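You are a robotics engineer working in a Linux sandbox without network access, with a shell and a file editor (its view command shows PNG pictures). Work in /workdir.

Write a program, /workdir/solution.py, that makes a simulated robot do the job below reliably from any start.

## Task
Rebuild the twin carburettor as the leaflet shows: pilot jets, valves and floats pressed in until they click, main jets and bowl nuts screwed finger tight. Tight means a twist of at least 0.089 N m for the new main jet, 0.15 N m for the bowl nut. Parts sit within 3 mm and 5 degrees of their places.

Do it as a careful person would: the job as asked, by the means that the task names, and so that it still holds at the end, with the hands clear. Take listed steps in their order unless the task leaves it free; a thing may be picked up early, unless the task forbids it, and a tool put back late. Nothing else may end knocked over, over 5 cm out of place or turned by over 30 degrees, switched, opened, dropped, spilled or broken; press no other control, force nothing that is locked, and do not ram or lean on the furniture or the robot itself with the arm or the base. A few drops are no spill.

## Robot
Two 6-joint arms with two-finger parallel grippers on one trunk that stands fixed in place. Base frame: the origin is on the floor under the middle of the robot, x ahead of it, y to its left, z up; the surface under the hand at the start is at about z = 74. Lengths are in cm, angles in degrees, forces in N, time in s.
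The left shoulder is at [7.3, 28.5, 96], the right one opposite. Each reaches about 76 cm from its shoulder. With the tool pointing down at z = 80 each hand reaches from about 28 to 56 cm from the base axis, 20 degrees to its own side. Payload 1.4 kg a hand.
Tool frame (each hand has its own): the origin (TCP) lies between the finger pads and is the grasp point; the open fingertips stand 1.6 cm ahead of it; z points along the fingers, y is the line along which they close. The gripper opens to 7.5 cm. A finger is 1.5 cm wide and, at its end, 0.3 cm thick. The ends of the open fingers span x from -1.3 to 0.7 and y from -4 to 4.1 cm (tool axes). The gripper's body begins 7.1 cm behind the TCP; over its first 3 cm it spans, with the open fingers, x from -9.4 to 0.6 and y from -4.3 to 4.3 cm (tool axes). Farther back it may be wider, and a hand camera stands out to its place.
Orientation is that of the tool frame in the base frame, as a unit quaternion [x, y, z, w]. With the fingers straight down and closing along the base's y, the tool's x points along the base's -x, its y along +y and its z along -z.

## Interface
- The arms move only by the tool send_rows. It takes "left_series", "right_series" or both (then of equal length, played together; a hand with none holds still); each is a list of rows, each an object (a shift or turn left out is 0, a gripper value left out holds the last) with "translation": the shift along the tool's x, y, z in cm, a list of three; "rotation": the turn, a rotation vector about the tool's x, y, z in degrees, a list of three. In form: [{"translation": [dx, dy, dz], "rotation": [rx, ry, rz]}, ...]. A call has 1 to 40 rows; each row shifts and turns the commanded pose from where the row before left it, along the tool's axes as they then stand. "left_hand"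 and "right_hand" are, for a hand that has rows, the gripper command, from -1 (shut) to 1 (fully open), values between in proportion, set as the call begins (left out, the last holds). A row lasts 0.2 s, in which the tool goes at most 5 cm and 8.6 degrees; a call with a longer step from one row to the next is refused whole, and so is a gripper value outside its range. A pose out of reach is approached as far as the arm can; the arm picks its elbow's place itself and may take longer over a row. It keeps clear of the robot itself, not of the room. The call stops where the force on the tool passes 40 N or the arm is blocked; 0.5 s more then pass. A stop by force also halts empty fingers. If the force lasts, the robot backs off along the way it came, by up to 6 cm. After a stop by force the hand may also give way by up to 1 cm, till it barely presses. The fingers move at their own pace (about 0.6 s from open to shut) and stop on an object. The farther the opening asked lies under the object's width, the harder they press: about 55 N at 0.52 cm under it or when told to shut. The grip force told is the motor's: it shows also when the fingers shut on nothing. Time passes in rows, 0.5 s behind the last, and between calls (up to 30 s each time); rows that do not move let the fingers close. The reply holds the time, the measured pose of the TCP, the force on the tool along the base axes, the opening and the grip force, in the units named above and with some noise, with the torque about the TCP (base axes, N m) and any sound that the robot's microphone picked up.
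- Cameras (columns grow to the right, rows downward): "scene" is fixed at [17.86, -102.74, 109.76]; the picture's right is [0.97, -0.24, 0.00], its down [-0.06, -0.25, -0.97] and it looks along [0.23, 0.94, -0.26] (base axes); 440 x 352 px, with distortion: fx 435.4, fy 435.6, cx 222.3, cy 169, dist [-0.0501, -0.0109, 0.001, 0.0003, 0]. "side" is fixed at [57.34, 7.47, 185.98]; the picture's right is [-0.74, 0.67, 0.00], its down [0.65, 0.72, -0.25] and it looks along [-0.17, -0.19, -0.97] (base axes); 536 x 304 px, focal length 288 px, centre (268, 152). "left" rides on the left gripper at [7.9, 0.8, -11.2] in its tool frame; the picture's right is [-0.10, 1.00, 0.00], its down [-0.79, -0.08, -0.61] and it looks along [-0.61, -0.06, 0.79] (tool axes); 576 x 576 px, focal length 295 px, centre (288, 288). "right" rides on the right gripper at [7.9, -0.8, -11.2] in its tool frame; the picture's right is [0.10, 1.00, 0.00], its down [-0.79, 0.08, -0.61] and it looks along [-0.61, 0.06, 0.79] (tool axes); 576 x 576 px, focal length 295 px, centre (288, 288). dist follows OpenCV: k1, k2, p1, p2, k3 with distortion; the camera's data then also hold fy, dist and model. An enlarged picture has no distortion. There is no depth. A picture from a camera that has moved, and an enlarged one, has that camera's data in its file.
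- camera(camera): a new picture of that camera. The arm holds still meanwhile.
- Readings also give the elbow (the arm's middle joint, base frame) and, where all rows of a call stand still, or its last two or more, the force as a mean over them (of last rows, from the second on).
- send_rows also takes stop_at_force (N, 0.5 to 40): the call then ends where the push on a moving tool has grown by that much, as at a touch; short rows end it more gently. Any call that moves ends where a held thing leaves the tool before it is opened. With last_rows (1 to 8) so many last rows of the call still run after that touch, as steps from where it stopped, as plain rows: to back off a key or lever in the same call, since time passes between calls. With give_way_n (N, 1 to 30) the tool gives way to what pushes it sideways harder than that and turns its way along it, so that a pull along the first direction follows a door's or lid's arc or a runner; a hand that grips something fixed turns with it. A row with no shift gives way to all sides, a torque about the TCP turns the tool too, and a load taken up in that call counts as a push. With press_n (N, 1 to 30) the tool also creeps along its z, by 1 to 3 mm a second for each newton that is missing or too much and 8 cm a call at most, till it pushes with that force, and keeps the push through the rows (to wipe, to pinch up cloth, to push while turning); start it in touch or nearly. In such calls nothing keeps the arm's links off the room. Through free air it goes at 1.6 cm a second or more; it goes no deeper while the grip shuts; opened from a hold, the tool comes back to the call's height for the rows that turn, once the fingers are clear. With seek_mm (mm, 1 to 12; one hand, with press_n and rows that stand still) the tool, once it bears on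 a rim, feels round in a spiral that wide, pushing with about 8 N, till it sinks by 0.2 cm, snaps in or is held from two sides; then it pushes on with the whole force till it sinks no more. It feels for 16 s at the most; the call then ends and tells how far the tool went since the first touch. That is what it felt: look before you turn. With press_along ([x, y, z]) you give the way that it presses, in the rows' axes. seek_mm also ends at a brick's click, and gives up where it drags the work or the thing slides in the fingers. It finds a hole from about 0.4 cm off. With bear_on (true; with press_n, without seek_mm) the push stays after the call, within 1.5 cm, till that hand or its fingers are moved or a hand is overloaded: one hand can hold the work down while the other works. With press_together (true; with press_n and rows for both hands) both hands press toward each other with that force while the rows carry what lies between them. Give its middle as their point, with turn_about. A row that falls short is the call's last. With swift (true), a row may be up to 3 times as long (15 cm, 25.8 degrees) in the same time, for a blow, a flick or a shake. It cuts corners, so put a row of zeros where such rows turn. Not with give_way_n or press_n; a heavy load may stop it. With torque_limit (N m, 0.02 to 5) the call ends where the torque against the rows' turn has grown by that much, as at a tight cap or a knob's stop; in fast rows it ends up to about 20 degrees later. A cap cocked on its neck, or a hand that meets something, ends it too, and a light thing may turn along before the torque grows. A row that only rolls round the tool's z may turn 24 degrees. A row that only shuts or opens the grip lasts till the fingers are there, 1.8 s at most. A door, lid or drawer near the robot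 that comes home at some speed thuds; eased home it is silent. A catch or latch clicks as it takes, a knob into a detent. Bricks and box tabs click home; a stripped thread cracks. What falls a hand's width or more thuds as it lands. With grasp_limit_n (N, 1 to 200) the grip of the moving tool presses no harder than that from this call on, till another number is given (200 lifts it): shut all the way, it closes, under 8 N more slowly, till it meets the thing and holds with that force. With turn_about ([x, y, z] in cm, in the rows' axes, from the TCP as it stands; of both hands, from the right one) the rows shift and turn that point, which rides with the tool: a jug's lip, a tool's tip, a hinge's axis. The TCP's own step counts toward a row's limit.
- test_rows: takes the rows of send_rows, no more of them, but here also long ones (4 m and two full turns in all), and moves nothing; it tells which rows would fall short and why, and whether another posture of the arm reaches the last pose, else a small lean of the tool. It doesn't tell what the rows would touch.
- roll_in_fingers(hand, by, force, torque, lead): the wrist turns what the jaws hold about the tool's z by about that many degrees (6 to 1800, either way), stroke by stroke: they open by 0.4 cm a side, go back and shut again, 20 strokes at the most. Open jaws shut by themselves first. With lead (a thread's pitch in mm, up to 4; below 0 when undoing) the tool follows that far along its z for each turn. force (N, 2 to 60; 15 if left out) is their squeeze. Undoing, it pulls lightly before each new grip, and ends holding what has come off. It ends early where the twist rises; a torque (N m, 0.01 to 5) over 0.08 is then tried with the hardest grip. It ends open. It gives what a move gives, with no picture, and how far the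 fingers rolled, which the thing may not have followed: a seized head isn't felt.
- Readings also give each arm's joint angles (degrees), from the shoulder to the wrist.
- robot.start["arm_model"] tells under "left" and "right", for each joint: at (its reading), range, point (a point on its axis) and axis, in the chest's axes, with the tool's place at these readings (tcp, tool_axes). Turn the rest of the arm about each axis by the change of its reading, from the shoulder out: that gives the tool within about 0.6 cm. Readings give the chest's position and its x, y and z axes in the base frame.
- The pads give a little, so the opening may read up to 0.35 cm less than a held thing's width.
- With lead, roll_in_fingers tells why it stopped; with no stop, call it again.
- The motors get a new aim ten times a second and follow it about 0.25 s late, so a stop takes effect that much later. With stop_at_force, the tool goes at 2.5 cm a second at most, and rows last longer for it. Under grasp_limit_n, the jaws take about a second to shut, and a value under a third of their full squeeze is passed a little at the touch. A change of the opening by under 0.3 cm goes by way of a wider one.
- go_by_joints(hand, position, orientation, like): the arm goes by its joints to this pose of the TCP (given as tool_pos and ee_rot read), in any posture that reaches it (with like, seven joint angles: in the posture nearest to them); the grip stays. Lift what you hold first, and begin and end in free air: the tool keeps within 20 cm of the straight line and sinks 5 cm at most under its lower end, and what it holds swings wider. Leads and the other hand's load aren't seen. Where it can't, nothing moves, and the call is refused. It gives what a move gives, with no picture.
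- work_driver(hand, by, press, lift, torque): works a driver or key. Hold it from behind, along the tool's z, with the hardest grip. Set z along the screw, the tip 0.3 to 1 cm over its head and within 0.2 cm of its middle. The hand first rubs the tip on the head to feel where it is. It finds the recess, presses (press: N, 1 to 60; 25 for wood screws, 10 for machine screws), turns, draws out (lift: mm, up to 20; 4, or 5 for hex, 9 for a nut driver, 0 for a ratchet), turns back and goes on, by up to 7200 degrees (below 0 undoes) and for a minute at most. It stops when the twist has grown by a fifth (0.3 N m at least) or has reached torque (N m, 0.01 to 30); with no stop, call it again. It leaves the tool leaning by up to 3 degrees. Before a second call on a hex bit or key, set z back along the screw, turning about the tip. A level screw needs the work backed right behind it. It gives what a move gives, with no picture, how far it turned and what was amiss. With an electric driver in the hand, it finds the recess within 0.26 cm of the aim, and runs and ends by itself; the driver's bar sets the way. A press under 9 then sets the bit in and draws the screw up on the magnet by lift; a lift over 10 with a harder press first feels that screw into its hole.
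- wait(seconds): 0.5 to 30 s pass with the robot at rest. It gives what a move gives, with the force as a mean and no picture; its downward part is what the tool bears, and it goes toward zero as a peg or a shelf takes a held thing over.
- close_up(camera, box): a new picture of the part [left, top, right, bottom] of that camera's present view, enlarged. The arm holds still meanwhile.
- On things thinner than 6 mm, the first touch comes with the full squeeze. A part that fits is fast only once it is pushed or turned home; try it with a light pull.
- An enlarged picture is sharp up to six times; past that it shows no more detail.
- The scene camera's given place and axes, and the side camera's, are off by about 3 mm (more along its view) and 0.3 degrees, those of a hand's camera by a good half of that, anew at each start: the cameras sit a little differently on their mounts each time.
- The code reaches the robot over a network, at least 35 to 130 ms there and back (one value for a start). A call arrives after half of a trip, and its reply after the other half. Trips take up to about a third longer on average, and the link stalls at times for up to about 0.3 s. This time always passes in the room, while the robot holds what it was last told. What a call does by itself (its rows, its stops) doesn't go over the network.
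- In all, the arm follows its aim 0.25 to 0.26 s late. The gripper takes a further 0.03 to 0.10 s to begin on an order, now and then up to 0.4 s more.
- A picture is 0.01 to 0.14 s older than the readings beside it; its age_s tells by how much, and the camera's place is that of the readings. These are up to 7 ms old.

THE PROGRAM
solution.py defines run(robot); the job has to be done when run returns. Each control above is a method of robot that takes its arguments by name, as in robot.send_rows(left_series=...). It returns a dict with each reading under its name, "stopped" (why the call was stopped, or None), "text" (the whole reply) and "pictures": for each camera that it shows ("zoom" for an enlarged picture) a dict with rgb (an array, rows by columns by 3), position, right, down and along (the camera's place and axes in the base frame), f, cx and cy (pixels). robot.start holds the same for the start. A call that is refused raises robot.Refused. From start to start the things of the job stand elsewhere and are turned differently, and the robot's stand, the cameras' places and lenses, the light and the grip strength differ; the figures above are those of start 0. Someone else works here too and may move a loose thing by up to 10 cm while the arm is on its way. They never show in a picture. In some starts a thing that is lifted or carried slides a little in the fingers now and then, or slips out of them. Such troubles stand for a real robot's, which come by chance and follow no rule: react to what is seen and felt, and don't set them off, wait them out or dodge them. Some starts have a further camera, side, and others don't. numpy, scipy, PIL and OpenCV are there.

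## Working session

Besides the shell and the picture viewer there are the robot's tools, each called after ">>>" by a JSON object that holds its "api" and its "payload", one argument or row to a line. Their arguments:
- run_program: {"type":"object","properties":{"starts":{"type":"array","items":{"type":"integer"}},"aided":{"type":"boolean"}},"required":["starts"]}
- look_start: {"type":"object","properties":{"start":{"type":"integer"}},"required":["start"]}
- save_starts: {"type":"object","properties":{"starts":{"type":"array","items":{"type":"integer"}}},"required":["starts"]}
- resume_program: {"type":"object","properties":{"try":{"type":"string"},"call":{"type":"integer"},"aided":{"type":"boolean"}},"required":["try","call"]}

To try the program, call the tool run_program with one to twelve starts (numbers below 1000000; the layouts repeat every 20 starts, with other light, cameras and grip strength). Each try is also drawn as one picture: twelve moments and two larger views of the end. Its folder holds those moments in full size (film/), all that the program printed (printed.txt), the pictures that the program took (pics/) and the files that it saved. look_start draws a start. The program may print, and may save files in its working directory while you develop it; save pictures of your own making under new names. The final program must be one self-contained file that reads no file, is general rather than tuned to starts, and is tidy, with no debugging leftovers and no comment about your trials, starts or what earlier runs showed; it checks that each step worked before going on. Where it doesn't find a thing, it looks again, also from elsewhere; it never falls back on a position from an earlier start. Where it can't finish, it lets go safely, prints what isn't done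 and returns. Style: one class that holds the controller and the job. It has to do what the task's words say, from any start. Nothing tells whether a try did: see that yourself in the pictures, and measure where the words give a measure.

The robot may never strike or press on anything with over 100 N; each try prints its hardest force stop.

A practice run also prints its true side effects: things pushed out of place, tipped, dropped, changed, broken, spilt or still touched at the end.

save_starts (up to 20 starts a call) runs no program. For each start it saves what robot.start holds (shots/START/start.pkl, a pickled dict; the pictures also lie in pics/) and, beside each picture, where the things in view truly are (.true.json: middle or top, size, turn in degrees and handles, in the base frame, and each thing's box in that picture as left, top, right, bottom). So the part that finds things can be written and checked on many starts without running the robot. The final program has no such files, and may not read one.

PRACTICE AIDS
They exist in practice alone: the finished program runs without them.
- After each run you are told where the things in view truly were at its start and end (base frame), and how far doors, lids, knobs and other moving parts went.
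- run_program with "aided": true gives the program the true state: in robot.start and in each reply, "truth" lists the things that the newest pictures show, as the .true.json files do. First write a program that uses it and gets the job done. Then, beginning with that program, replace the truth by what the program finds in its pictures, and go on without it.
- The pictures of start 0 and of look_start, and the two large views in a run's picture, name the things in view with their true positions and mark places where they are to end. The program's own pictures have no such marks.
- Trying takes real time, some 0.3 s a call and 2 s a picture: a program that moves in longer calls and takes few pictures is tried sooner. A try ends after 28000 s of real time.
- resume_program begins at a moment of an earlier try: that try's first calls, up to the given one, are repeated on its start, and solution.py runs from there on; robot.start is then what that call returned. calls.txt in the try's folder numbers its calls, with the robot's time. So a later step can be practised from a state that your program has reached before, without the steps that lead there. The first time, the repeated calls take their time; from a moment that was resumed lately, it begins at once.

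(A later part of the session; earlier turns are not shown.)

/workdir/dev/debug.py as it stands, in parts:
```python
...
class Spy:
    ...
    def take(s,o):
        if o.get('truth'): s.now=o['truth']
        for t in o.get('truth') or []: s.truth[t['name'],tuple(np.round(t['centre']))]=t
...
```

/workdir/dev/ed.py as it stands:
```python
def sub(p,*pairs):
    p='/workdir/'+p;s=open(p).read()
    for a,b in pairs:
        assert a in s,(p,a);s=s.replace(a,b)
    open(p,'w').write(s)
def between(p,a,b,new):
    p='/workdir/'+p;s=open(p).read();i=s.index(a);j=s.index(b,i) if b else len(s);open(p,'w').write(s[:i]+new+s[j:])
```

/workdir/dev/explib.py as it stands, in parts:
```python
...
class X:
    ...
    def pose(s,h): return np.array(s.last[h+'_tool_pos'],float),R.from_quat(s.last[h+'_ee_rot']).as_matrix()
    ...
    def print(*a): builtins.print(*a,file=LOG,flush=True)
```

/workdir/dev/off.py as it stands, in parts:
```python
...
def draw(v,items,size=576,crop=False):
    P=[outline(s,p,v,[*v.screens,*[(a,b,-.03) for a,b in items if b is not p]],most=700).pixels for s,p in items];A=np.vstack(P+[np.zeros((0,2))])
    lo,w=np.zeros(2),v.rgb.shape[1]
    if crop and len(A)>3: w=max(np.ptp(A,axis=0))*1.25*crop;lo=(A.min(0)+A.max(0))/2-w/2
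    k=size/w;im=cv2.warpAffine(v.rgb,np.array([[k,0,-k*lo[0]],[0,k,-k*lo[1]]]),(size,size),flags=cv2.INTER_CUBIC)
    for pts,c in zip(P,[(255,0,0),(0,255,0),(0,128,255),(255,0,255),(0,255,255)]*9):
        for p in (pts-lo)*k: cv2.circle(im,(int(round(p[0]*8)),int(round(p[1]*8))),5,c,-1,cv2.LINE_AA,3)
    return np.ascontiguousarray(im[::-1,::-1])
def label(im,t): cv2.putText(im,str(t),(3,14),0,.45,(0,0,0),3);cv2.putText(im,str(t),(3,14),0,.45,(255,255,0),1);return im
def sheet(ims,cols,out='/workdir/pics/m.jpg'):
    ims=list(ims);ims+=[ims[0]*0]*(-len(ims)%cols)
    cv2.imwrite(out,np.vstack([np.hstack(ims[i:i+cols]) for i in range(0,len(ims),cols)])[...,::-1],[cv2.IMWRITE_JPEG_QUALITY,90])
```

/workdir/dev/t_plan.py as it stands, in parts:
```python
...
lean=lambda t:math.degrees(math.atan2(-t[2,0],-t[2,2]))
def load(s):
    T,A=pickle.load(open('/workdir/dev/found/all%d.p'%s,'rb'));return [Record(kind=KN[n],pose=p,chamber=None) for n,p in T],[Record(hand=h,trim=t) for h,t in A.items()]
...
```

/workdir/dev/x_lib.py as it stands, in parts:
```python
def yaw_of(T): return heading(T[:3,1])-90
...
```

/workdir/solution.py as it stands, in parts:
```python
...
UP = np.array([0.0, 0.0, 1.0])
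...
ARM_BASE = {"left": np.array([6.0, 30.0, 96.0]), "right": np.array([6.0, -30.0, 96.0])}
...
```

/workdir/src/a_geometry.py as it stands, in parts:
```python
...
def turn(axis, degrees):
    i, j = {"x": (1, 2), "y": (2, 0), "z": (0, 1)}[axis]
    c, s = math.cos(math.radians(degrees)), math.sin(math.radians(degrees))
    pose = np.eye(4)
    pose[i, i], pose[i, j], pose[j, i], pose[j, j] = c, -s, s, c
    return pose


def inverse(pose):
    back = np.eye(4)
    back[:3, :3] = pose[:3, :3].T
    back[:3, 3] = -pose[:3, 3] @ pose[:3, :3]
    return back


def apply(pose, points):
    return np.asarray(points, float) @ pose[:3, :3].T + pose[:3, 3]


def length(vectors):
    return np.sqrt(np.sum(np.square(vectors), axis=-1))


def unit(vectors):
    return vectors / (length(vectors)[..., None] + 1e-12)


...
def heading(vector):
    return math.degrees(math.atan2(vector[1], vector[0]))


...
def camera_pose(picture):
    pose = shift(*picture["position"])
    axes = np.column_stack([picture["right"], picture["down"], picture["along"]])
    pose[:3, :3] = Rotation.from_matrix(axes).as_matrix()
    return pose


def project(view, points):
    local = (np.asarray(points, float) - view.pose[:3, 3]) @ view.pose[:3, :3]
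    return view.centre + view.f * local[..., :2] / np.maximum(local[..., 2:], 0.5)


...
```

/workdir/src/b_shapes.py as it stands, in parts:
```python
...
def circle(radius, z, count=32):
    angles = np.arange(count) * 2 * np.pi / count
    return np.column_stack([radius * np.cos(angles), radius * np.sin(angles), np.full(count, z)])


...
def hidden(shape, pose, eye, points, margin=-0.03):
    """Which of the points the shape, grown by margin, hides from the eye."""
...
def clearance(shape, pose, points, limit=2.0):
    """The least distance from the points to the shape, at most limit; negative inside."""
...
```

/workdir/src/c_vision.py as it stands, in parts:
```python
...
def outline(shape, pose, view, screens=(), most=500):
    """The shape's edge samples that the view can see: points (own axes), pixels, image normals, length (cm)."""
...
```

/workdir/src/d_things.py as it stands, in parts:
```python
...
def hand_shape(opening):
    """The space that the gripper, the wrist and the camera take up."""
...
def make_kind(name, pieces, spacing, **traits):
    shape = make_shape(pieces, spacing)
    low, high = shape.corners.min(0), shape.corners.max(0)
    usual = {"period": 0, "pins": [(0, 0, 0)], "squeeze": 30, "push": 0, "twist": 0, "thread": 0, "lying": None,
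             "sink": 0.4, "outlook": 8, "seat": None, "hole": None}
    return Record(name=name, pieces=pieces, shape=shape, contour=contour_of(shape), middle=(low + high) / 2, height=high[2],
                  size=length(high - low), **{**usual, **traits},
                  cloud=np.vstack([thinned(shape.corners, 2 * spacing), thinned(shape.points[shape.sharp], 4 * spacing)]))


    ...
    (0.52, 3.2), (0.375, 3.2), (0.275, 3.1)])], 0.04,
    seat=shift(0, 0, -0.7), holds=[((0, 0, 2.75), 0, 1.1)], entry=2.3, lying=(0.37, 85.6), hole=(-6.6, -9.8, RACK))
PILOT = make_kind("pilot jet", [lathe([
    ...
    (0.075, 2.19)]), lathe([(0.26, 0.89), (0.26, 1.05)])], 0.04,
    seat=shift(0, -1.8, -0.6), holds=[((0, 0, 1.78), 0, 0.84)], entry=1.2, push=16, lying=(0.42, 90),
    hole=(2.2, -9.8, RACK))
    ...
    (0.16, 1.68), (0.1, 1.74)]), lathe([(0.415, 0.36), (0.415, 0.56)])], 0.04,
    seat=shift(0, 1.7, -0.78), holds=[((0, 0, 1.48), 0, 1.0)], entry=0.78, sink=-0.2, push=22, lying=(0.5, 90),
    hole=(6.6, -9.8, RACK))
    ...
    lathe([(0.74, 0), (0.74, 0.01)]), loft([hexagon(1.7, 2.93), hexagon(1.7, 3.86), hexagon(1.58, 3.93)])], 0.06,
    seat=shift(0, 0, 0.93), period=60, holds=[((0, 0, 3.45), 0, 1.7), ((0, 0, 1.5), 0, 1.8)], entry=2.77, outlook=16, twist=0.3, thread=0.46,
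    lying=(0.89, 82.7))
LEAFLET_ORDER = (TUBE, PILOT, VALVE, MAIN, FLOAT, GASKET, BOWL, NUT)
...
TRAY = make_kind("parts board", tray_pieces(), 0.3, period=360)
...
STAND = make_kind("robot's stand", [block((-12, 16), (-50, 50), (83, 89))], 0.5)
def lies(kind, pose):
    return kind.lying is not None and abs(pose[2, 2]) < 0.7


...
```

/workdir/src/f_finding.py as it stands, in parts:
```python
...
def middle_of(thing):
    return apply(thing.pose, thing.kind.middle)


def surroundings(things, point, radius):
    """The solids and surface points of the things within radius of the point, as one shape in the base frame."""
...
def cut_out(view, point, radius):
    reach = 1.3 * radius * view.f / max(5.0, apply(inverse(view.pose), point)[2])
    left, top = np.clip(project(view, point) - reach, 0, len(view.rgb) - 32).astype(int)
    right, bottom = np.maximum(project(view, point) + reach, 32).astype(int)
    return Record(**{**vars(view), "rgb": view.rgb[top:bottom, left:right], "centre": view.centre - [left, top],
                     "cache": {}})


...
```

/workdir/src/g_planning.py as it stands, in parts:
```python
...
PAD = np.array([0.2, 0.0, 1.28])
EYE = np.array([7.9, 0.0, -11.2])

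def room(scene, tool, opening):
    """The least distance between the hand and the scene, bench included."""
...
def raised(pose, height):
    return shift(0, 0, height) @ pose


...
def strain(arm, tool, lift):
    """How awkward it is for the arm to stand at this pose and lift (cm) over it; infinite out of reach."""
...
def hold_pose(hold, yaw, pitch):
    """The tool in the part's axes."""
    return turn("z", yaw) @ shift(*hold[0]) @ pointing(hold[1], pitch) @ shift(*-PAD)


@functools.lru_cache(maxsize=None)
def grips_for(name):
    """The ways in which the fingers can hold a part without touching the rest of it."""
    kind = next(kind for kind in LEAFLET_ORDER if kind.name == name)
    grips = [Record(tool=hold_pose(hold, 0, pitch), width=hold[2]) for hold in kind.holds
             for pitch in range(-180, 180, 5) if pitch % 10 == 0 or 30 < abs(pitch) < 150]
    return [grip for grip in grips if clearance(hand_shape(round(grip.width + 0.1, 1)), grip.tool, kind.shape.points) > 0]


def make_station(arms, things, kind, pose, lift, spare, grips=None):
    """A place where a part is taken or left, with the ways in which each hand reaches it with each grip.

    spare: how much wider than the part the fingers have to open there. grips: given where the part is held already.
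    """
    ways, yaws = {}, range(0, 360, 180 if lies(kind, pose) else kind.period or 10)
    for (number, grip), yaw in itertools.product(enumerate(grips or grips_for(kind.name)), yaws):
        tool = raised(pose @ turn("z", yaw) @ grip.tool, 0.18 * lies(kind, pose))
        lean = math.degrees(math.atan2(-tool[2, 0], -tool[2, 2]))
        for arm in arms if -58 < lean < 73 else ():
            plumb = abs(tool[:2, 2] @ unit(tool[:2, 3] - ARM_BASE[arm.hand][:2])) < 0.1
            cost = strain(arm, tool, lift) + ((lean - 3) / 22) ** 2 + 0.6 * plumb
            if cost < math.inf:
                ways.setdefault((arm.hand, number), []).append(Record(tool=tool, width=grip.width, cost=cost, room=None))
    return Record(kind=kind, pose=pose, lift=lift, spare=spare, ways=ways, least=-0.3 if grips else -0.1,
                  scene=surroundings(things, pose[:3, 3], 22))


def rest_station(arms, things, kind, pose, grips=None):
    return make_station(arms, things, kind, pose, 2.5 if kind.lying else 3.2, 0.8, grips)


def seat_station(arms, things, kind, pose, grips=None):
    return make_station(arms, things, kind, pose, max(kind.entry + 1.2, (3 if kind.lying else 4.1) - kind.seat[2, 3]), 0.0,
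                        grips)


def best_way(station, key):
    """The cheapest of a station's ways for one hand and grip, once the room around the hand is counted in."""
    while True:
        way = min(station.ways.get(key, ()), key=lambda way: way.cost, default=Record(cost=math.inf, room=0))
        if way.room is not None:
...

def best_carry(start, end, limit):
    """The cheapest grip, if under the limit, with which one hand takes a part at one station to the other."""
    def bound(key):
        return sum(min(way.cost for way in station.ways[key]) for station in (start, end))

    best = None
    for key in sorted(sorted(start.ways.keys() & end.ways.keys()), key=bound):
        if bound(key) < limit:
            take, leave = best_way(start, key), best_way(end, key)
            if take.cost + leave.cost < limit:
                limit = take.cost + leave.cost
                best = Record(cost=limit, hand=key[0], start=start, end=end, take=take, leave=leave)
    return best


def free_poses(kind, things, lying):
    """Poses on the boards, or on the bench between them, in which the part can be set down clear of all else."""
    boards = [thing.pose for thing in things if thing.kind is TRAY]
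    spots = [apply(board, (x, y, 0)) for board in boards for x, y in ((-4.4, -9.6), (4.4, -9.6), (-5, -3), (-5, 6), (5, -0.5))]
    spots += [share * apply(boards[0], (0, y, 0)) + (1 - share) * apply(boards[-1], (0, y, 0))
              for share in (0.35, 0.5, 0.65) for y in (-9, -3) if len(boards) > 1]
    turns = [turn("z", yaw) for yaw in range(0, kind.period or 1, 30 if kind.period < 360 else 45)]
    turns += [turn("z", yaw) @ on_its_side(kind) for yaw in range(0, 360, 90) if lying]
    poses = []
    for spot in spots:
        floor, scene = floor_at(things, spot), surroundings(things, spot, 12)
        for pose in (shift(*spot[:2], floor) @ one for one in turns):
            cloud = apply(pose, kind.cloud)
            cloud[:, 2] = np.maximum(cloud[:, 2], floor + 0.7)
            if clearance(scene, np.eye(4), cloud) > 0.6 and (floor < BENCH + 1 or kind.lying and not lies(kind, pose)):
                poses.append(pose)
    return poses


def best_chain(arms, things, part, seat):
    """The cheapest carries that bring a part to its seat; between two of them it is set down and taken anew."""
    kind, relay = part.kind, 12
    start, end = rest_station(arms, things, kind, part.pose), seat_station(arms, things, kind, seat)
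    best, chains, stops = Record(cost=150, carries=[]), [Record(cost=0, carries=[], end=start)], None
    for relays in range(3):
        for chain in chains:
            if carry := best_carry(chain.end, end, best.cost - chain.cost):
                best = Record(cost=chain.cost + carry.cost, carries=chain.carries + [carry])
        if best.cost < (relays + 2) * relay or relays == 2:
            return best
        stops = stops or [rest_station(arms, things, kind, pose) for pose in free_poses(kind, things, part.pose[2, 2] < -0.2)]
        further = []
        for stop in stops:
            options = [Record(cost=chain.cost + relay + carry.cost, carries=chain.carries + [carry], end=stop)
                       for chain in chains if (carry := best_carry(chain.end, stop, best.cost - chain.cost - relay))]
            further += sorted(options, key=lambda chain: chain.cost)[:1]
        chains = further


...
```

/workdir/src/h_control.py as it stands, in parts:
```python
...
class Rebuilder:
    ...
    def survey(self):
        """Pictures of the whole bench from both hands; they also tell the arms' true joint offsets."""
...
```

```bash
cd /workdir && cat > dev/t_why.py <<'EOF'
__name__='x';exec(open('/workdir/dev/t_plan.py').read())
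for s in map(int,sys.argv[1:]):
    things,arms=load(s)
    for p in things:
        if p.kind.lying and (lies(p.kind,p.pose) or p.pose[0,3]<21):
            oth=[t for t in things if t is not p]
            st=rest_station(arms,oth,p.kind,p.pose)
            print(s,p.kind.name,middle_of(p).round(1),'axis',p.pose[:3,2].round(2),'yaw',round(heading(p.pose[:3,2])))
            o=''
            for key in sorted(st.ways):
                ws=list(st.ways[key]);
                w=best_way(st,key)
                o+=' %s%d:l%.0f/r%.2f'%(key[0][0],key[1],lean(w.tool),w.room)
            print('   ',o)
EOF
python dev/t_why.py 4 6 8 11 12 15 16 17 19
```

```text
4 emulsion tube [ 17.5 -40.3  75.6] axis [-0. -0.  1.] yaw -92
     r22:l-55/r-1.42 r23:l-50/r-0.75 r24:l-45/r0.48 r25:l-40/r0.51 r26:l-35/r0.52 r27:l-30/r0.27 r28:l-20/r0.24 r29:l-10/r0.46 r30:l0/r0.47 r31:l10/r-1.51 r32:l20/r-2.95 r33:l30/r-2.81 r34:l35/r-2.94 r35:l40/r-2.80 r36:l45/r-2.89 r37:l50/r-2.74 r38:l55/r-2.92 r39:l60/r-2.95
4 float valve [ 20.4 -46.1  74.8] axis [0. 0. 1.] yaw 70
     r22:l-55/r-2.82 r23:l-50/r-1.87 r24:l-45/r-0.89 r25:l-40/r0.14 r26:l-35/r0.81 r27:l-30/r0.84 r28:l-20/r0.90 r29:l-10/r0.42 r30:l-0/r0.39 r31:l10/r0.05 r32:l20/r0.05 r33:l30/r0.05 r34:l35/r0.05 r35:l40/r0.05 r36:l45/r-2.94 r37:l50/r0.42 r38:l55/r-2.82 r39:l60/r-2.82 r40:l65/r-2.91 r41:l70/r-3.93
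4 pilot jet [19.1 12.5 75.1] axis [0. 0. 1.] yaw 0
     l22:l-55/r-2.42 l23:l-50/r-1.47 l24:l-45/r-0.99 l25:l-40/r-0.96 l26:l-35/r-0.98 l27:l-30/r-1.19 l28:l-20/r-1.12 l29:l-10/r-0.83 l30:l0/r-0.59 l31:l10/r-2.52 l32:l20/r-2.74 l33:l30/r-2.77 l34:l35/r-2.78 l35:l40/r-2.77 l36:l45/r-2.69 l37:l50/r-2.73 l38:l55/r-2.99 l39:l60/r-2.99 l40:l65/r-2.99 l41:l70/r-3.56 r22:l-55/r-2.88 r23:l-50/r-2.92 r24:l-45/r-2.82 r25:l-40/r-2.96 r26:l-35/r-3.00 r27:l-30/r-1.19 r28:l-20/r-1.12 r29:l-10/r-0.83 r30:l0/r-0.59 r31:l10/r-2.52 r32:l20/r-2.74 r33:l30/r-2.77 r34:l35/r-2.78 r35:l40/r-2.77 r36:l45/r-2.69 r37:l50/r-2.73 r38:l55/r-2.99 r39:l60/r-2.99 r40:l65/r-2.99 r41:l70/r-3.56
6 emulsion tube [40.1  2.1 74.5] axis [-0.34 -0.94  0.07] yaw -110
     l5:l-54/r-3.26 l6:l-49/r-2.30 l7:l-44/r-1.32 l8:l-39/r-0.41 l9:l-34/r-0.44 l10:l-29/r-0.32 l11:l-24/r-0.26 l12:l-19/r-0.20 l13:l-14/r-0.09 l14:l-9/r-0.19 l15:l-4/r-0.21 l16:l1/r-0.26 l17:l6/r-0.26 l18:l11/r-0.28 l19:l16/r-0.28 l20:l21/r-0.28 l21:l26/r-0.27 l39:l-26/r-0.24 l40:l-21/r-0.27 l41:l-16/r-0.28 l42:l-11/r-0.28 l43:l-6/r-0.28 l44:l-1/r-0.27 l45:l4/r-0.26 l46:l9/r-0.25 l47:l14/r-0.23 l48:l19/r-0.18 l49:l24/r-0.16 l50:l29/r-0.15 l51:l34/r-0.15 l52:l39/r-0.13 l53:l44/r-0.11 l54:l49/r-0.11 l55:l54/r-0.38 l56:l59/r-1.54 l57:l64/r-2.94 r15:l-4/r-0.21 r16:l1/r-0.26 r17:l6/r-0.26 r18:l11/r-0.28 r19:l16/r-0.28 r20:l21/r-0.28 r21:l26/r-0.27 r22:l31/r-0.26 r23:l36/r-0.25 r24:l41/r-0.23 r25:l46/r-0.21 r26:l51/r-0.16 r27:l56/r-0.69 r28:l66/r-3.49
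8 float valve [ 29.2 -50.9  74.5] axis [-0.1   0.99  0.  ] yaw 96
     r6:l-45/r-1.60 r7:l-40/r-0.60 r8:l-35/r0.09 r9:l-30/r0.11 r10:l-25/r0.14 r11:l-20/r0.18 r12:l-15/r0.22 r13:l-10/r0.26 r14:l-5/r0.31 r15:l0/r0.36 r16:l5/r0.32 r17:l10/r0.29 r18:l15/r0.26 r19:l20/r0.23 r20:l25/r0.21 r21:l30/r0.19 r22:l35/r0.17 r23:l40/r0.04 r24:l45/r-0.92 r25:l50/r-0.93 r26:l55/r-1.02 r27:l60/r-1.90 r28:l70/r-4.66 r34:l-55/r-3.52 r35:l-50/r-2.57 r36:l-45/r-1.60 r37:l-40/r-1.06
11 emulsion tube [21.  27.  75.6] axis [ 0. -0.  1.] yaw -46
     l22:l-55/r-1.47 l23:l-50/r-0.98 l24:l-45/r0.49 l25:l-40/r1.48 l26:l-35/r1.50 l27:l-30/r1.50 l28:l-20/r1.50 l29:l-10/r1.50 l30:l-0/r0.62 l31:l10/r0.62 l32:l20/r0.62 l33:l30/r0.62 l34:l35/r0.61 l35:l40/r0.61 l36:l45/r-2.68 l37:l50/r-2.36 l38:l55/r-2.89 l39:l60/r-2.93 r22:l-55/r-2.91 r23:l-50/r-2.93 r24:l-45/r-2.65 r25:l-40/r-2.93 r26:l-35/r-2.79 r27:l-30/r-2.73 r28:l-20/r-2.31 r33:l30/r0.62 r34:l35/r0.61 r35:l40/r0.61 r36:l45/r0.61 r37:l50/r0.62 r38:l55/r0.80 r39:l60/r0.15 r40:l65/r-2.96 r41:l70/r-2.94
11 float valve [ 30.9 -49.7  74.5] axis [-0.02  1.    0.  ] yaw 91
     r7:l-40/r-0.60 r8:l-35/r0.09 r9:l-30/r0.11 r10:l-25/r0.14 r11:l-20/r0.18 r12:l-15/r0.22 r13:l-10/r0.26 r14:l-5/r0.31 r15:l0/r0.36 r16:l5/r0.32 r17:l10/r0.29 r18:l15/r0.26 r19:l20/r0.23 r20:l25/r0.21 r21:l30/r0.19 r22:l35/r0.17 r23:l40/r-0.36 r24:l45/r-1.04 r25:l50/r-0.92 r26:l55/r-1.13 r27:l60/r-1.90 r28:l70/r-4.66 r34:l-55/r-3.52 r35:l-50/r-2.57 r36:l-45/r-1.60 r37:l-40/r-1.04 r38:l-35/r-1.02 r39:l-30/r-1.17 r40:l-25/r-1.00 r41:l-20/r-0.45 r42:l-15/r-0.30 r43:l-10/r-0.09
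12 pilot jet [30.9  3.3 75.2] axis [0.94 0.34 0.  ] yaw 20
     l4:l-55/r-2.82 l5:l-50/r-2.56 l6:l-45/r-2.54 l7:l-40/r-2.22 l8:l-35/r-1.30 l9:l-30/r-0.91 l10:l-25/r-0.88 l11:l-20/r-0.83 l12:l-15/r-0.75 l13:l-10/r-0.66 l14:l-5/r-0.43 l15:l0/r-0.30 l16:l5/r-0.14 l17:l10/r0.04 l18:l15/r0.21 l19:l20/r0.24 l36:l-45/r-0.96 l37:l-40/r-0.68 l38:l-35/r-0.25 l39:l-30/r0.12 l40:l-25/r0.14 l41:l-20/r0.10 l42:l-15/r0.17 l43:l-10/r0.28 l44:l-5/r0.32 l45:l0/r0.37 l46:l5/r0.33 l47:l10/r0.30 l48:l15/r0.27 l49:l20/r0.24 l50:l25/r0.05 l51:l30/r-0.33 l52:l35/r-1.25 l53:l40/r-0.18 l54:l45/r-0.38 l55:l50/r-0.38 l56:l55/r-0.45 l57:l60/r-1.36 l58:l70/r-3.96 r42:l-15/r0.17 r43:l-10/r0.28 r44:l-5/r0.32 r45:l0/r0.37 r46:l5/r0.33 r47:l10/r0.30 r48:l15/r0.27 r49:l20/r0.24 r50:l25/r0.05 r51:l30/r-0.33 r52:l35/r-1.25 r53:l40/r-0.18 r54:l45/r-0.38 r55:l50/r-0.38 r56:l55/r-0.45 r57:l60/r-1.36 r58:l70/r-3.96
15 float valve [ 29.  -40.1  74.5] axis [0.57 0.82 0.  ] yaw 55
     r4:l-55/r-3.52 r5:l-50/r-2.57 r6:l-45/r-1.60 r7:l-40/r-0.60 r8:l-35/r-0.25 r9:l-30/r-0.24 r10:l-25/r-0.09 r11:l-20/r0.08 r12:l-15/r0.07 r13:l-10/r0.06 r14:l-5/r0.05 r15:l0/r0.02 r16:l5/r0.02 r17:l10/r-0.00 r18:l15/r-0.01 r19:l20/r-0.01 r20:l25/r-0.11 r21:l30/r-0.17 r34:l-55/r-3.52 r35:l-50/r-2.57 r36:l-45/r-1.60 r37:l-40/r-1.05 r38:l-35/r-1.05 r39:l-30/r-1.07 r40:l-25/r-1.19 r41:l-20/r-1.06 r42:l-15/r-0.64 r43:l-10/r-0.57 r44:l-5/r-0.51 r45:l0/r-0.43 r46:l5/r-0.35 r47:l10/r-0.25 r48:l15/r-0.15 r49:l20/r-0.05 r50:l25/r-0.03 r51:l30/r0.00 r52:l35/r0.01 r53:l40/r0.01 r54:l45/r0.03 r55:l50/r0.05 r56:l55/r-0.48
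15 bowl nut [ 29.5 -45.6  75.1] axis [ 0.46 -0.89  0.1 ] yaw -63
     r8:l-39/r0.25 r9:l-34/r0.84 r10:l-29/r0.86 r11:l-24/r0.90 r12:l-19/r0.93 r13:l-14/r0.97 r14:l-9/r1.02 r15:l-4/r1.06 r16:l1/r1.10 r17:l6/r1.07 r41:l16/r0.82 r42:l21/r0.79 r43:l26/r0.77 r44:l31/r0.75 r45:l36/r0.73 r46:l41/r0.72 r47:l46/r0.71 r48:l51/r0.71 r49:l56/r-0.07 r50:l61/r-1.49
16 float valve [ 38.4 -39.7  74.5] axis [-0.87  0.5   0.  ] yaw 150
     r9:l-30/r-0.39 r10:l-25/r-0.37 r11:l-20/r-0.40 r12:l-15/r-0.38 r13:l-10/r-0.40 r14:l-5/r-0.36 r15:l0/r-0.37 r16:l5/r-0.39 r17:l10/r-0.37 r18:l15/r-0.36 r19:l20/r-0.38 r20:l25/r-0.40 r21:l30/r-0.37 r22:l35/r-0.37 r23:l40/r-0.39 r24:l45/r-0.39 r25:l50/r-0.52 r26:l55/r-0.48 r27:l60/r-1.90
17 float valve [ 30.7 -26.5  74.5] axis [-1.   -0.03  0.  ] yaw -178
     r5:l-50/r-2.57 r6:l-45/r-1.60 r7:l-40/r-1.04 r8:l-35/r-0.85 r9:l-30/r-0.95 r10:l-25/r-1.15 r11:l-20/r-1.02 r12:l-15/r-0.60 r13:l-10/r-0.19 r14:l-5/r-0.08 r15:l0/r0.24 r16:l5/r0.32 r17:l10/r0.29 r18:l15/r0.13 r19:l20/r-0.85 r20:l25/r-1.12 r21:l30/r-0.57 r22:l35/r-1.30
19 emulsion tube [ 41.1 -18.4  74.5] axis [-0.14  0.99  0.07] yaw 98
     l21:l26/r-0.69 l22:l31/r-1.04 l23:l36/r-1.44 l24:l41/r-1.87 l25:l46/r-2.43 l26:l51/r-2.27 l27:l56/r-2.35 l28:l66/r-3.49 r5:l-54/r-3.26 r6:l-49/r-2.30 r7:l-44/r-1.32 r8:l-39/r-1.05 r9:l-34/r-1.05 r10:l-29/r-1.06 r11:l-24/r-0.54 r12:l-19/r-0.44 r13:l-14/r-0.25 r14:l-9/r-0.10 r15:l-4/r0.32 r16:l1/r0.43 r17:l6/r0.16 r18:l11/r-0.28 r19:l16/r-0.39 r20:l21/r-0.39 r21:l26/r-0.69 r22:l31/r-1.04 r23:l36/r-1.44 r33:l-56/r-3.63 r34:l-51/r-2.69 r35:l-46/r-2.42 r36:l-41/r-2.33 r37:l-36/r-2.75 r38:l-31/r-2.89 r39:l-26/r-2.87 r40:l-21/r-2.85 r41:l-16/r-2.46 r42:l-11/r-2.45 r43:l-6/r-2.43 r44:l-1/r-2.52 r45:l4/r-1.88 r46:l9/r-1.27 r47:l14/r-1.04 r48:l19/r-0.91 r49:l24/r-0.53 r50:l29/r-0.47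 r51:l34/r-0.12 r52:l39/r0.24 r53:l44/r-0.48 r54:l49/r-0.85 r55:l54/r-1.13 r56:l59/r-1.54 r57:l64/r-2.94
19 pilot jet [50.1 30.1 74.8] axis [ 0.4   0.85 -0.34] yaw 65
     l0:l70/r-4.59 l2:l-50/r-2.51 l3:l-40/r-1.10 l4:l-35/r-0.93 l5:l-30/r-0.99 l6:l-25/r-0.93 l7:l-20/r-0.47 l8:l-15/r-0.15 l9:l-10/r-0.11 l10:l-5/r-0.02 l11:l-0/r-0.00 l12:l5/r0.02 l13:l10/r0.09 l14:l15/r0.10 l44:l-25/r0.21 l45:l-20/r0.25 l46:l-15/r0.29 l47:l-10/r0.33 l48:l-5/r0.34 l49:l0/r0.32 l50:l5/r0.29 l51:l10/r0.27 l52:l15/r0.25 l53:l20/r0.21 l54:l25/r0.16 l55:l30/r0.14 l56:l35/r0.13 l57:l40/r0.08 l58:l50/r-0.85 l59:l60/r-1.83
19 float valve [43.8 30.4 74.5] axis [ 0.88 -0.47  0.  ] yaw -28
     l40:l-25/r-0.62 l41:l-20/r-0.64 l42:l-15/r-0.39 l43:l-10/r-0.39 l44:l-5/r-0.39 l45:l0/r-0.38 l46:l5/r-0.39 l47:l10/r-0.40 l48:l15/r-0.40 l49:l20/r-0.38 l50:l25/r-0.39 l51:l30/r-0.39 l52:l35/r-0.37 l53:l40/r-0.36 l54:l45/r-0.37 l55:l50/r-0.39 l56:l55/r-0.48 l57:l60/r-1.90 l58:l70/r-4.66
19 bowl nut [ 46.9 -51.2  75. ] axis [0.01 1.   0.07] yaw 89
     r0:l66/r-3.00 r5:l-56/r-3.14 r6:l-51/r-2.19 r7:l-46/r-1.22 r8:l-41/r-0.47 r9:l-36/r-0.45 r10:l-31/r-0.44 r11:l-26/r-0.04 r12:l-21/r0.06 r13:l-16/r0.20 r14:l-11/r0.22 r15:l-6/r0.25 r16:l-1/r0.28 r17:l4/r0.29 r31:l-14/r0.65 r32:l-9/r0.59 r33:l-4/r0.58 r34:l1/r0.57 r35:l6/r0.52 r36:l11/r0.52 r37:l16/r0.48 r38:l21/r0.42 r39:l26/r0.38 r40:l31/r0.32
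```

```bash
cd /workdir && rm -f pics/m.jpg && cat > /tmp/v.py <<'EOF'
__name__='x';exec(open('/workdir/dev/t_plan.py').read())
ims=[]
for s,pt in [(4,(19.1,12.5,75)),(6,(40.1,2.1,74.5)),(15,(29,-40.1,74.5)),(16,(38.4,-39.7,74.5)),(17,(30.7,-26.5,74.5)),(19,(41.1,-18.4,74.5)),(19,(46,30.3,74.5)),(12,(30.9,3.3,75.2))]:
    S=survey(s);things,arms=load(s);pt=np.array(pt)
    sc=surroundings(things,pt,30)
    V=[v for v in S.views if ((project(v,pt)>60)&(project(v,pt)<len(v.rgb)-60)).all() and not hidden(*v.screens[0][:2],v.pose[:3,3],[pt])[0] and not hidden(sc,np.eye(4),v.pose[:3,3],[pt+1.5*UP])[0]]
    V.sort(key=lambda v:length(v.pose[:3,3]-pt))
    v=cut_out(V[0],pt,8 if s!=4 else 14);ims.append(label(np.ascontiguousarray(cv2.resize(v.rgb,(380,380),interpolation=cv2.INTER_CUBIC)[::-1,::-1]),'%d cam %s'%(s,v.pose[:3,3].round())))
sheet(ims,4)
EOF
python /tmp/v.py
```

```text
(no output)
```

View /workdir/pics/m.jpg

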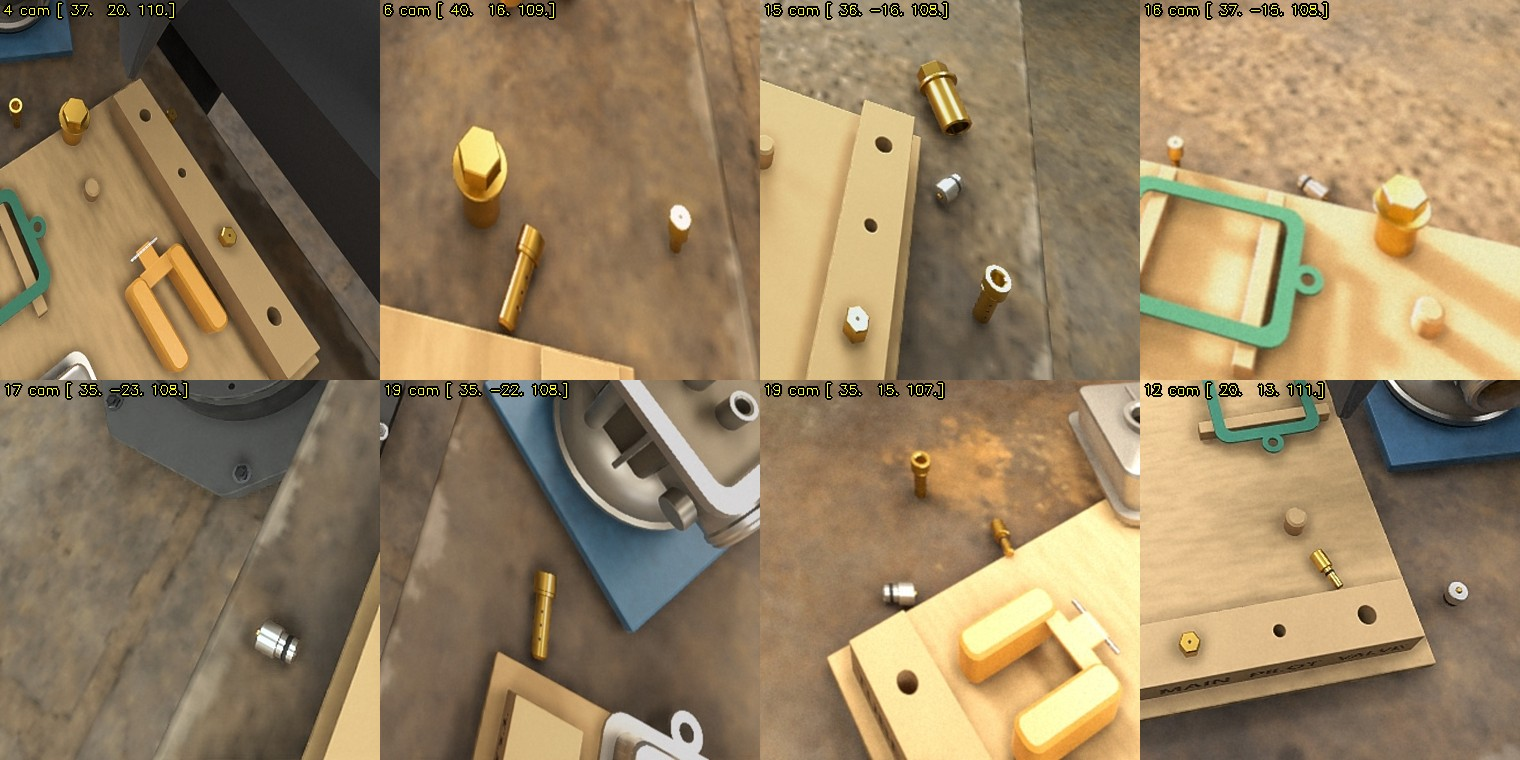

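```bash
cd /workdir && cat > /tmp/e.py <<'EOF'
import sys;sys.path.insert(0,'/workdir/dev')
from ed import *
between('src/g_planning.py','@functools.lru_cache(maxsize=None)','def best_carry','''@functools.lru_cache(maxsize=None)
def grips_for(name):
    """The ways in which the fingers can hold a part without touching the rest of it."""
    kind = next(kind for kind in LEAFLET_ORDER if kind.name == name)
    holds = [(hold, 0) for hold in kind.holds] + [(((0, 0, z), 0, width), 2.5) for z, width in kind.makeshifts]
    grips = [Record(tool=hold_pose(hold, 0, pitch), width=hold[2], cost=cost) for hold, cost in holds
             for pitch in range(-180, 180, 5) if pitch % 10 == 0 or 30 < abs(pitch) < 150]
    return [grip for grip in grips if clearance(hand_shape(round(grip.width + 0.1, 1)), grip.tool, kind.shape.points) > 0]


def make_station(arms, things, kind, pose, grips, **traits):
    """A place where a part is taken or left, with the ways in which each hand may reach it with each grip.

    traits: how high the hand comes and leaves over it (lift), how much wider than the part the fingers are there
    (spare), and the least room that they may have.
    """
    ways, yaws = {}, range(0, 360, 180 if lies(kind, pose) else kind.period or 10)
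    floor = apply(pose, kind.shape.corners)[:, 2].min() if lies(kind, pose) else 0
    for (number, grip), yaw in itertools.product(enumerate(grips), yaws):
        tool = pose @ turn("z", yaw) @ grip.tool
        lean = math.degrees(math.atan2(-tool[2, 0], -tool[2, 2]))
        for arm in arms if -58 < lean < 73 else ():
            tool = raised(tool, max(0.0, floor + 0.12 - apply(tool, TIP)[:, 2].min()))
            ways.setdefault((arm.hand, number), []).append(
                Record(arm=arm, tool=tool, width=grip.width, cost=grip.cost + ((lean - 3) / 22) ** 2, strain=None, room=None))
    return Record(kind=kind, pose=pose, ways=ways, scene=surroundings(things, pose[:3, 3], 22), **traits)


def rest_station(arms, things, kind, pose, grip=None):
    return make_station(arms, things, kind, pose, [grip] if grip else grips_for(kind.name),
                        lift=2.5 if kind.lying else 3.2, spare=0.3 if kind.lying else 0.6, least=-0.15)


def seat_station(arms, things, kind, pose, grip=None):
    grips = [grip] if grip else [one for one in grips_for(kind.name) if one.cost == 0]
    return make_station(arms, things, kind, pose, grips, spare=0.0, least=-0.3 if grip else -0.1,
                        lift=max(kind.entry + 1.2, (3 if kind.lying else 4.1) - kind.seat[2, 3]))


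def best_way(station, key):
    """The cheapest of a station's ways for one hand and grip; strain and room are counted in as they are needed."""
    while True:
        way = min(station.ways.get(key, ()), key=lambda way: way.cost, default=Record(cost=math.inf))
        if way.cost == math.inf or way.room is not None:
            return way
        if way.strain is None:
            plumb = abs(way.tool[:2, 2] @ unit(way.tool[:2, 3] - ARM_BASE[key[0]][:2])) < 0.1
            way.strain = strain(way.arm, way.tool, station.lift) + 0.6 * plumb
            way.cost += way.strain
            continue
        above = raised(way.tool, station.lift)
        way.room = room(station.scene, way.tool, way.width + station.spare)
        if way.room > station.least:
            way.room = min(way.room, room(station.scene, above, way.width + station.spare))
        blind = hidden(station.scene, np.eye(4), apply(above, EYE), apply(way.tool, [PAD]))[0]
        way.cost += 0.8 / (way.room - station.least + 0.05) + 8 * blind if way.room > station.least else math.inf


''')
sub('src/g_planning.py',("EYE = np.array([7.9, 0.0, -11.2])","TIP = np.array([[-0.38, 0.0, 1.6], [0.63, 0.0, 1.6]])\nEYE = np.array([7.9, 0.0, -11.2])"),
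("""            take, leave = best_way(start, key), best_way(end, key)
            if take.cost + leave.cost < limit:
""","""            take = best_way(start, key)
            if take.cost < limit and take.cost + (leave := best_way(end, key)).cost < limit:
"""),
("free_poses(kind, things, part.pose[2, 2] < -0.2)","free_poses(kind, things, part.pose[2, 2] < 0.7)"),
("for yaw in range(0, 360, 90) if lying]","for yaw in range(0, 360, 90) if lying and kind.lying]"))
sub('src/d_things.py',('"hole": None}','"hole": None, "makeshifts": []}'),
("entry=2.3, lying","makeshifts=[(0.4, 0.75), (1.4, 0.75), (3.2, 1.1)], entry=2.3, lying"),
("entry=1.2, push=16","makeshifts=[(0.4, 0.5), (2.15, 0.84)], entry=1.2, push=16"),
("entry=0.78, sink","makeshifts=[(0.12, 0.82), (1.15, 1.0), (1.65, 1.0)], entry=0.78, sink"),
("holds=[((0, 0, 3.45), 0, 1.7), ((0, 0, 1.5), 0, 1.8)]","holds=[((0, 0, 3.45), 0, 1.7)], makeshifts=[(0.6, 1.8), (1.6, 1.8)]"))
EOF
python /tmp/e.py; grep -h "heard" runs/*/log.txt | sed 's/.*\(heard[^]]*\).*/\1/' | sort | uniq -c; grep -h "   # " runs/*/log.txt | awk '{$1="";$2="";print}' | cut -c1-90 | sed 's/[0-9.-]\+/N/g' | sort | uniq -c | sort -rn | head -20
(python dev/t_plan.py 4 6 8 10 11 12 &  python dev/t_plan.py 15 16 17 19 0; wait)
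```

```text
     14 heard: snap'
     20   send_rows None ['head pan, tilt: [N, N]']
     14   send_rows None ['heard: snap']
      3   send_rows stopped in row N (left hand): it sank and bears again, or is held from two sid
      2   send_rows stopped in row N (right hand): the torque grew by the amount asked; the comman
      2   send_rows stopped in row N (right hand): the torque grew by the amount asked; the comma
      1   send_rows stopped in row N (right hand): it sank and bears again, or is held from two si
      1   send_rows stopped in row N (left hand): the torque grew by the amount asked; the command
      1   send_rows stopped in row N (left hand): the torque grew by the amount asked; the comman
      1   send_rows stopped in row N (left hand): the held thing left the tool; the commanded pose
      1   send_rows None ['the right tool went since the first touch: [N, N, N]']
      1   send_rows None ['the left tool went since the first touch: [N, N, N]']
15: T7,5 P6,5 V36[r0/0.18>0/0.16@1.3 r-30/0.10>60/0.06@10.0],5 M9,7 F14,13 G17,15 B13,11 N5,12[r-34/0.66>50/0.14@11.8] 14s
4: T5,12 P5,150[] V6,7 M6,6 F6,12 G15,15 B11,12 N4,4 14s
6: T19[r51/0.04>-35/-0.04@10.1],7 P8,6 V13,10 M11,9 F22,14 G21,17 B19,12 N8,5 7s
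16: T5,5 P4,5 V5,40[r10/0.09>10/0.12@0.5 r50/0.12>-40/0.04@10.0] M7,7 F13,12 G15,15 B11,11 N4,4 11s
8: T6,5 P6,4 V6,31[r40/0.04>-50/0.48@3.4 r10/1.06>10/0.08@10.0] M7,7 F16,12 G17,15 B11,12 N5,4 13s
17: T8,7 P7,6 V34[r10/0.12>10/0.17@1.3 r-30/0.17>60/0.06@10.1],12 M11,9 F15,16 G18,18 B14,14 N7,8 10s
10: T5,5 P4,4 V6,7 M7,6 F12,13 G15,16 B12,12 N4,44[r60/0.62>-37/0.40@1.7 r-33/0.78>50/0.14@11.8] 8s
19: T37[r1/0.25>1/0.44@1.2 r-26/0.30>60/-0.03@10.1],7 P4,150[] V7,150[] M6,12 F5,22[l11/1.02>10/0.98@0.8 l20/0.92>20/0.17@10.0] G16,17 B13,14 N14[r-26/0.38>60/0.15@11.7],7 9s
0: T6,5 P8,5 V10,5 M10,7 F31[l31/0.86>30/0.91@0.0 r20/0.95>20/0.19@10.1],13 G20,15 B16,11 N7,4 8s
11: T6,5 P4,4 V6,32[r35/0.12>-55/0.30@3.4 r10/1.09>10/0.08@10.1] M9,7 F14,12 G17,15 B13,11 N4,4 11s
12: T5,5 P18[l-30/-0.02>60/0.05@10.1],4 V5,5 M6,6 F28[r10/1.05>10/1.12@0.8 r10/1.12>10/0.24@10.0],16 G16,15 B15,12 N7,4 8s
```

```bash
cd /workdir && cat > dev/t_why.py <<'EOF'
__name__='x';exec(open('/workdir/dev/t_plan.py').read())
for a in sys.argv[1:]:
    s,n=a.split(':');s=int(s);things,arms=load(s)
    for p in things:
        if n in p.kind.name and (lies(p.kind,p.pose) or p.pose[0,3]<21):
            oth=[t for t in things if t is not p]
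            st=rest_station(arms,oth,p.kind,p.pose);st.least=-1.5
            print(s,p.kind.name,middle_of(p).round(1),'axis',p.pose[:3,2].round(2),'yaw',round(heading(p.pose[:3,2])),'in tray',[apply(inverse(t.pose),apply(p.pose,[[0,0,0],[0,0,p.kind.height]])).round(2).tolist() for t in things if t.kind is TRAY and length((t.pose-p.pose)[:3,3])<20])
            W=[w for w in (best_way(st,key) for key in sorted(st.ways)) if w.cost<math.inf]
            for w in sorted(W,key=lambda w:-w.room)[:6]:
                why=min((room(surroundings([t],p.pose[:3,3],30),w.tool,w.width+.3),t.kind.name) for t in oth)
                print('   ',w.arm.hand,'lean %.0f room %.2f'%(lean(w.tool),w.room),'pad',apply(inverse(p.pose)@w.tool,PAD).round(2),'yaw',round(yaw_of(w.tool)),why)
EOF
python dev/t_why.py 4:pilot 19:pilot 19:valve 16:valve; python - <<'EOF'
import json
for s in (19,16,4):
  d=json.load(open(sorted(__import__('glob').glob(f'/workdir/shots/{s}/pics/*scene*.true.json'))[0]))
  d=d if isinstance(d,list) else d.get('things',d)
  for t in d:
    if t['name'] in('float valve','new pilot jet'): print(s,{k:v for k,v in t.items() if k in('name','centre','tilt','yaw','size')})
EOF
```

```text
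4 pilot jet [19.1 12.5 75.1] axis [0. 0. 1.] yaw 0 in tray [[[5.87, -12.4, 0.0], [5.87, -12.4, 2.2]]]
19 {'name': 'new pilot jet', 'centre': [51.0, 29.7, 74.8], 'size': [0.8, 0.8, 2.2], 'yaw': -18.0, 'tilt': 110}
19 {'name': 'float valve', 'centre': [44.7, 30.0, 74.5], 'size': [1.0, 1.0, 1.7], 'yaw': 62.0, 'tilt': 90}
19 {'name': 'new pilot jet', 'centre': [37.6, -35.2, 75.1], 'size': [0.8, 0.8, 2.2], 'yaw': 154.0, 'tilt': 0}
19 {'name': 'float valve', 'centre': [54.0, -41.7, 74.9], 'size': [1.0, 1.0, 1.7], 'yaw': 175.0, 'tilt': 0}
16 {'name': 'new pilot jet', 'centre': [29.4, -14.0, 75.1], 'size': [0.8, 0.8, 2.2], 'yaw': -45.0, 'tilt': 0}
16 {'name': 'float valve', 'centre': [32.8, 20.4, 75.7], 'size': [1.0, 1.0, 1.7], 'yaw': 77.0, 'tilt': 0}
16 {'name': 'new pilot jet', 'centre': [44.5, -39.1, 75.1], 'size': [0.8, 0.8, 2.2], 'yaw': -113.0, 'tilt': 0}
16 {'name': 'float valve', 'centre': [37.4, -39.6, 74.5], 'size': [1.0, 1.0, 1.7], 'yaw': 60.0, 'tilt': 90}
4 {'name': 'new pilot jet', 'centre': [18.9, 12.6, 75.1], 'size': [0.8, 0.8, 2.2], 'yaw': 95.0, 'tilt': 0}
4 {'name': 'float valve', 'centre': [35.0, 30.2, 74.9], 'size': [1.0, 1.0, 1.7], 'yaw': 38.0, 'tilt': 0}
4 {'name': 'new pilot jet', 'centre': [25.0, -37.8, 75.9], 'size': [0.8, 0.8, 2.2], 'yaw': -47.0, 'tilt': 0}
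4 {'name': 'float valve', 'centre': [21.2, -45.8, 74.9], 'size': [1.0, 1.0, 1.7], 'yaw': 48.0, 'tilt': 0}Traceback (most recent call last):
  File "/workdir/dev/t_why.py", line 12, in <module>
    print('   ',w.arm.hand,'lean %.0f room %.2f'%(lean(w.tool),w.room),'pad',apply(inverse(p.pose)@w.tool,PAD).round(2),'yaw',round(yaw_of(w.tool)),why)
                                                                                                                                    ^^^^^^
NameError: name 'yaw_of' is not defined
```

```bash
cd /workdir && sed -i 's/round(yaw_of(w.tool))/round(heading(w.tool[:3,1])-90)/' dev/t_why.py && python dev/t_why.py 4:pilot 19:pilot 19:valve 16:valve
```

```text
4 pilot jet [19.1 12.5 75.1] axis [0. 0. 1.] yaw 0 in tray [[[5.87, -12.4, 0.0], [5.87, -12.4, 2.2]]]
    left lean -35 room -0.58 pad [0.   0.   1.78] yaw -80 (-0.44760704040527344, 'parts board')
    left lean -35 room -0.58 pad [0.   0.   2.15] yaw -80 (-0.4480152130126953, 'parts board')
    left lean -10 room -0.59 pad [0.   0.   2.15] yaw -60 (-0.5948553681373596, 'parts board')
    left lean -20 room -0.66 pad [0.   0.   2.15] yaw -70 (-0.6615558862686157, 'parts board')
    left lean -30 room -0.68 pad [ 0.   -0.    1.78] yaw -80 (-0.46214747428894043, "robot's stand")
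    left lean -30 room -0.68 pad [ 0.   -0.    2.15] yaw -80 (-0.46214747428894043, "robot's stand")
19 pilot jet [50.1 30.1 74.8] axis [ 0.4   0.85 -0.34] yaw 65 in tray [[[-9.76, -1.46, 1.14], [-11.63, -0.58, 0.39]]]
    left lean 0 room 0.25 pad [-0.   -0.    1.78] yaw 65 (np.float64(0.2474263025385426), 'bowl')
    left lean 5 room 0.21 pad [-0.   -0.    1.78] yaw 65 (np.float64(0.21116702976767954), 'bowl')
    left lean -5 room 0.20 pad [ 0.   -0.    1.78] yaw 65 (np.float64(0.19809366835553988), 'bowl')
    left lean 10 room 0.18 pad [-0.   -0.    1.78] yaw 65 (np.float64(0.17761910517785395), 'bowl')
    left lean -25 room 0.16 pad [-0.12 -0.    1.74] yaw 65 (np.float64(0.1626184628197649), 'bowl')
    left lean -15 room 0.16 pad [-0.05 -0.    1.76] yaw 65 (np.float64(0.1626184628197649), 'bowl')
19 float valve [43.8 30.4 74.5] axis [ 0.88 -0.47  0.  ] yaw -28 in tray [[[-11.41, -8.08, 0.46], [-10.58, -6.54, 0.46]]]
    left lean 35 room 0.12 pad [-0.13  0.    0.12] yaw -28 (np.float64(0.12000000000000455), 'bowl')
    left lean 40 room 0.12 pad [-0.14  0.    0.12] yaw -28 (np.float64(0.12000000000000455), 'bowl')
    left lean 45 room 0.12 pad [-0.15  0.    0.12] yaw -28 (np.float64(0.12000000000000455), 'bowl')
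    left lean 50 room 0.12 pad [-0.16  0.    0.12] yaw -28 (np.float64(0.12000000000000455), 'bowl')
    left lean 50 room -0.14 pad [-0.16  0.    1.15] yaw -28 (-0.13521194458007812, 'parts board')
    left lean 45 room -0.14 pad [-0.15  0.    1.15] yaw -28 (-0.14089339971542358, 'parts board')
16 float valve [ 38.4 -39.7  74.5] axis [-0.87  0.5   0.  ] yaw 150 in tray [[[11.25, 2.31, 0.46], [10.34, 0.82, 0.46]]]
    right lean -5 room 0.13 pad [ 0.   -0.    0.12] yaw -30 (np.float64(0.1306673658170041), 'bowl')
    right lean -25 room 0.12 pad [-0.16 -0.    0.12] yaw -30 (np.float64(0.12000000000000455), 'bowl')
    right lean -20 room 0.12 pad [-0.12  0.    0.12] yaw -30 (np.float64(0.12000000000000455), 'bowl')
    right lean -15 room 0.12 pad [-0.08 -0.    0.12] yaw -30 (np.float64(0.12000000000000455), 'bowl')
    right lean -10 room 0.12 pad [-0.04 -0.    0.12] yaw -30 (np.float64(0.12000000000000455), 'bowl')
    right lean 0 room 0.12 pad [-0.    0.    0.12] yaw -30 (0.11647796630859375, 'parts board')
```

```bash
cd /workdir && rm -f pics/m.jpg && ls shots/4/pics && cat > /tmp/v.py <<'EOF'
__name__='x';exec(open('/workdir/dev/t_plan.py').read())
ims=[]
for s,c in [(4,'scene'),(0,'scene'),(0,'side')]:
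    P=pickle.load(open('/workdir/shots/%d/start.pkl'%s,'rb'))['pictures'][c]
    v=Record(rgb=np.array(P['rgb'],np.uint8),f=P['f'],centre=np.array([P['cx'],P['cy']]),pose=camera_pose(P))
    k=500/v.rgb.shape[0];im=cv2.resize(v.rgb,None,fx=k,fy=k,interpolation=cv2.INTER_CUBIC)
    for p in outline(STAND.shape,np.eye(4),v).pixels*k: cv2.circle(im,np.int32(p),1,(255,0,0),-1)
    x=int(np.clip(project(v,[14,0,84])[0]*k-250,0,im.shape[1]-500));ims.append(label(np.ascontiguousarray(im[:500,x:x+500]),'%d %s %s'%(s,c,v.pose[:3,3].round())))
S=survey(4)
V=sorted(S.views,key=lambda v:-outline(STAND.shape,np.eye(4),v,v.screens).length)
for v in V[:3]: ims.append(label(draw(v,[(STAND.shape,np.eye(4))],500),str(v.pose[:3,3].round())))
sheet(ims,3)
EOF
python /tmp/v.py
```

```text
000_left.json
000_left.png
000_left.true.json
000_right.json
000_right.png
000_right.true.json
000_scene.json
000_scene.png
000_scene.true.json
000_side.json
000_side.png
000_side.true.json
```

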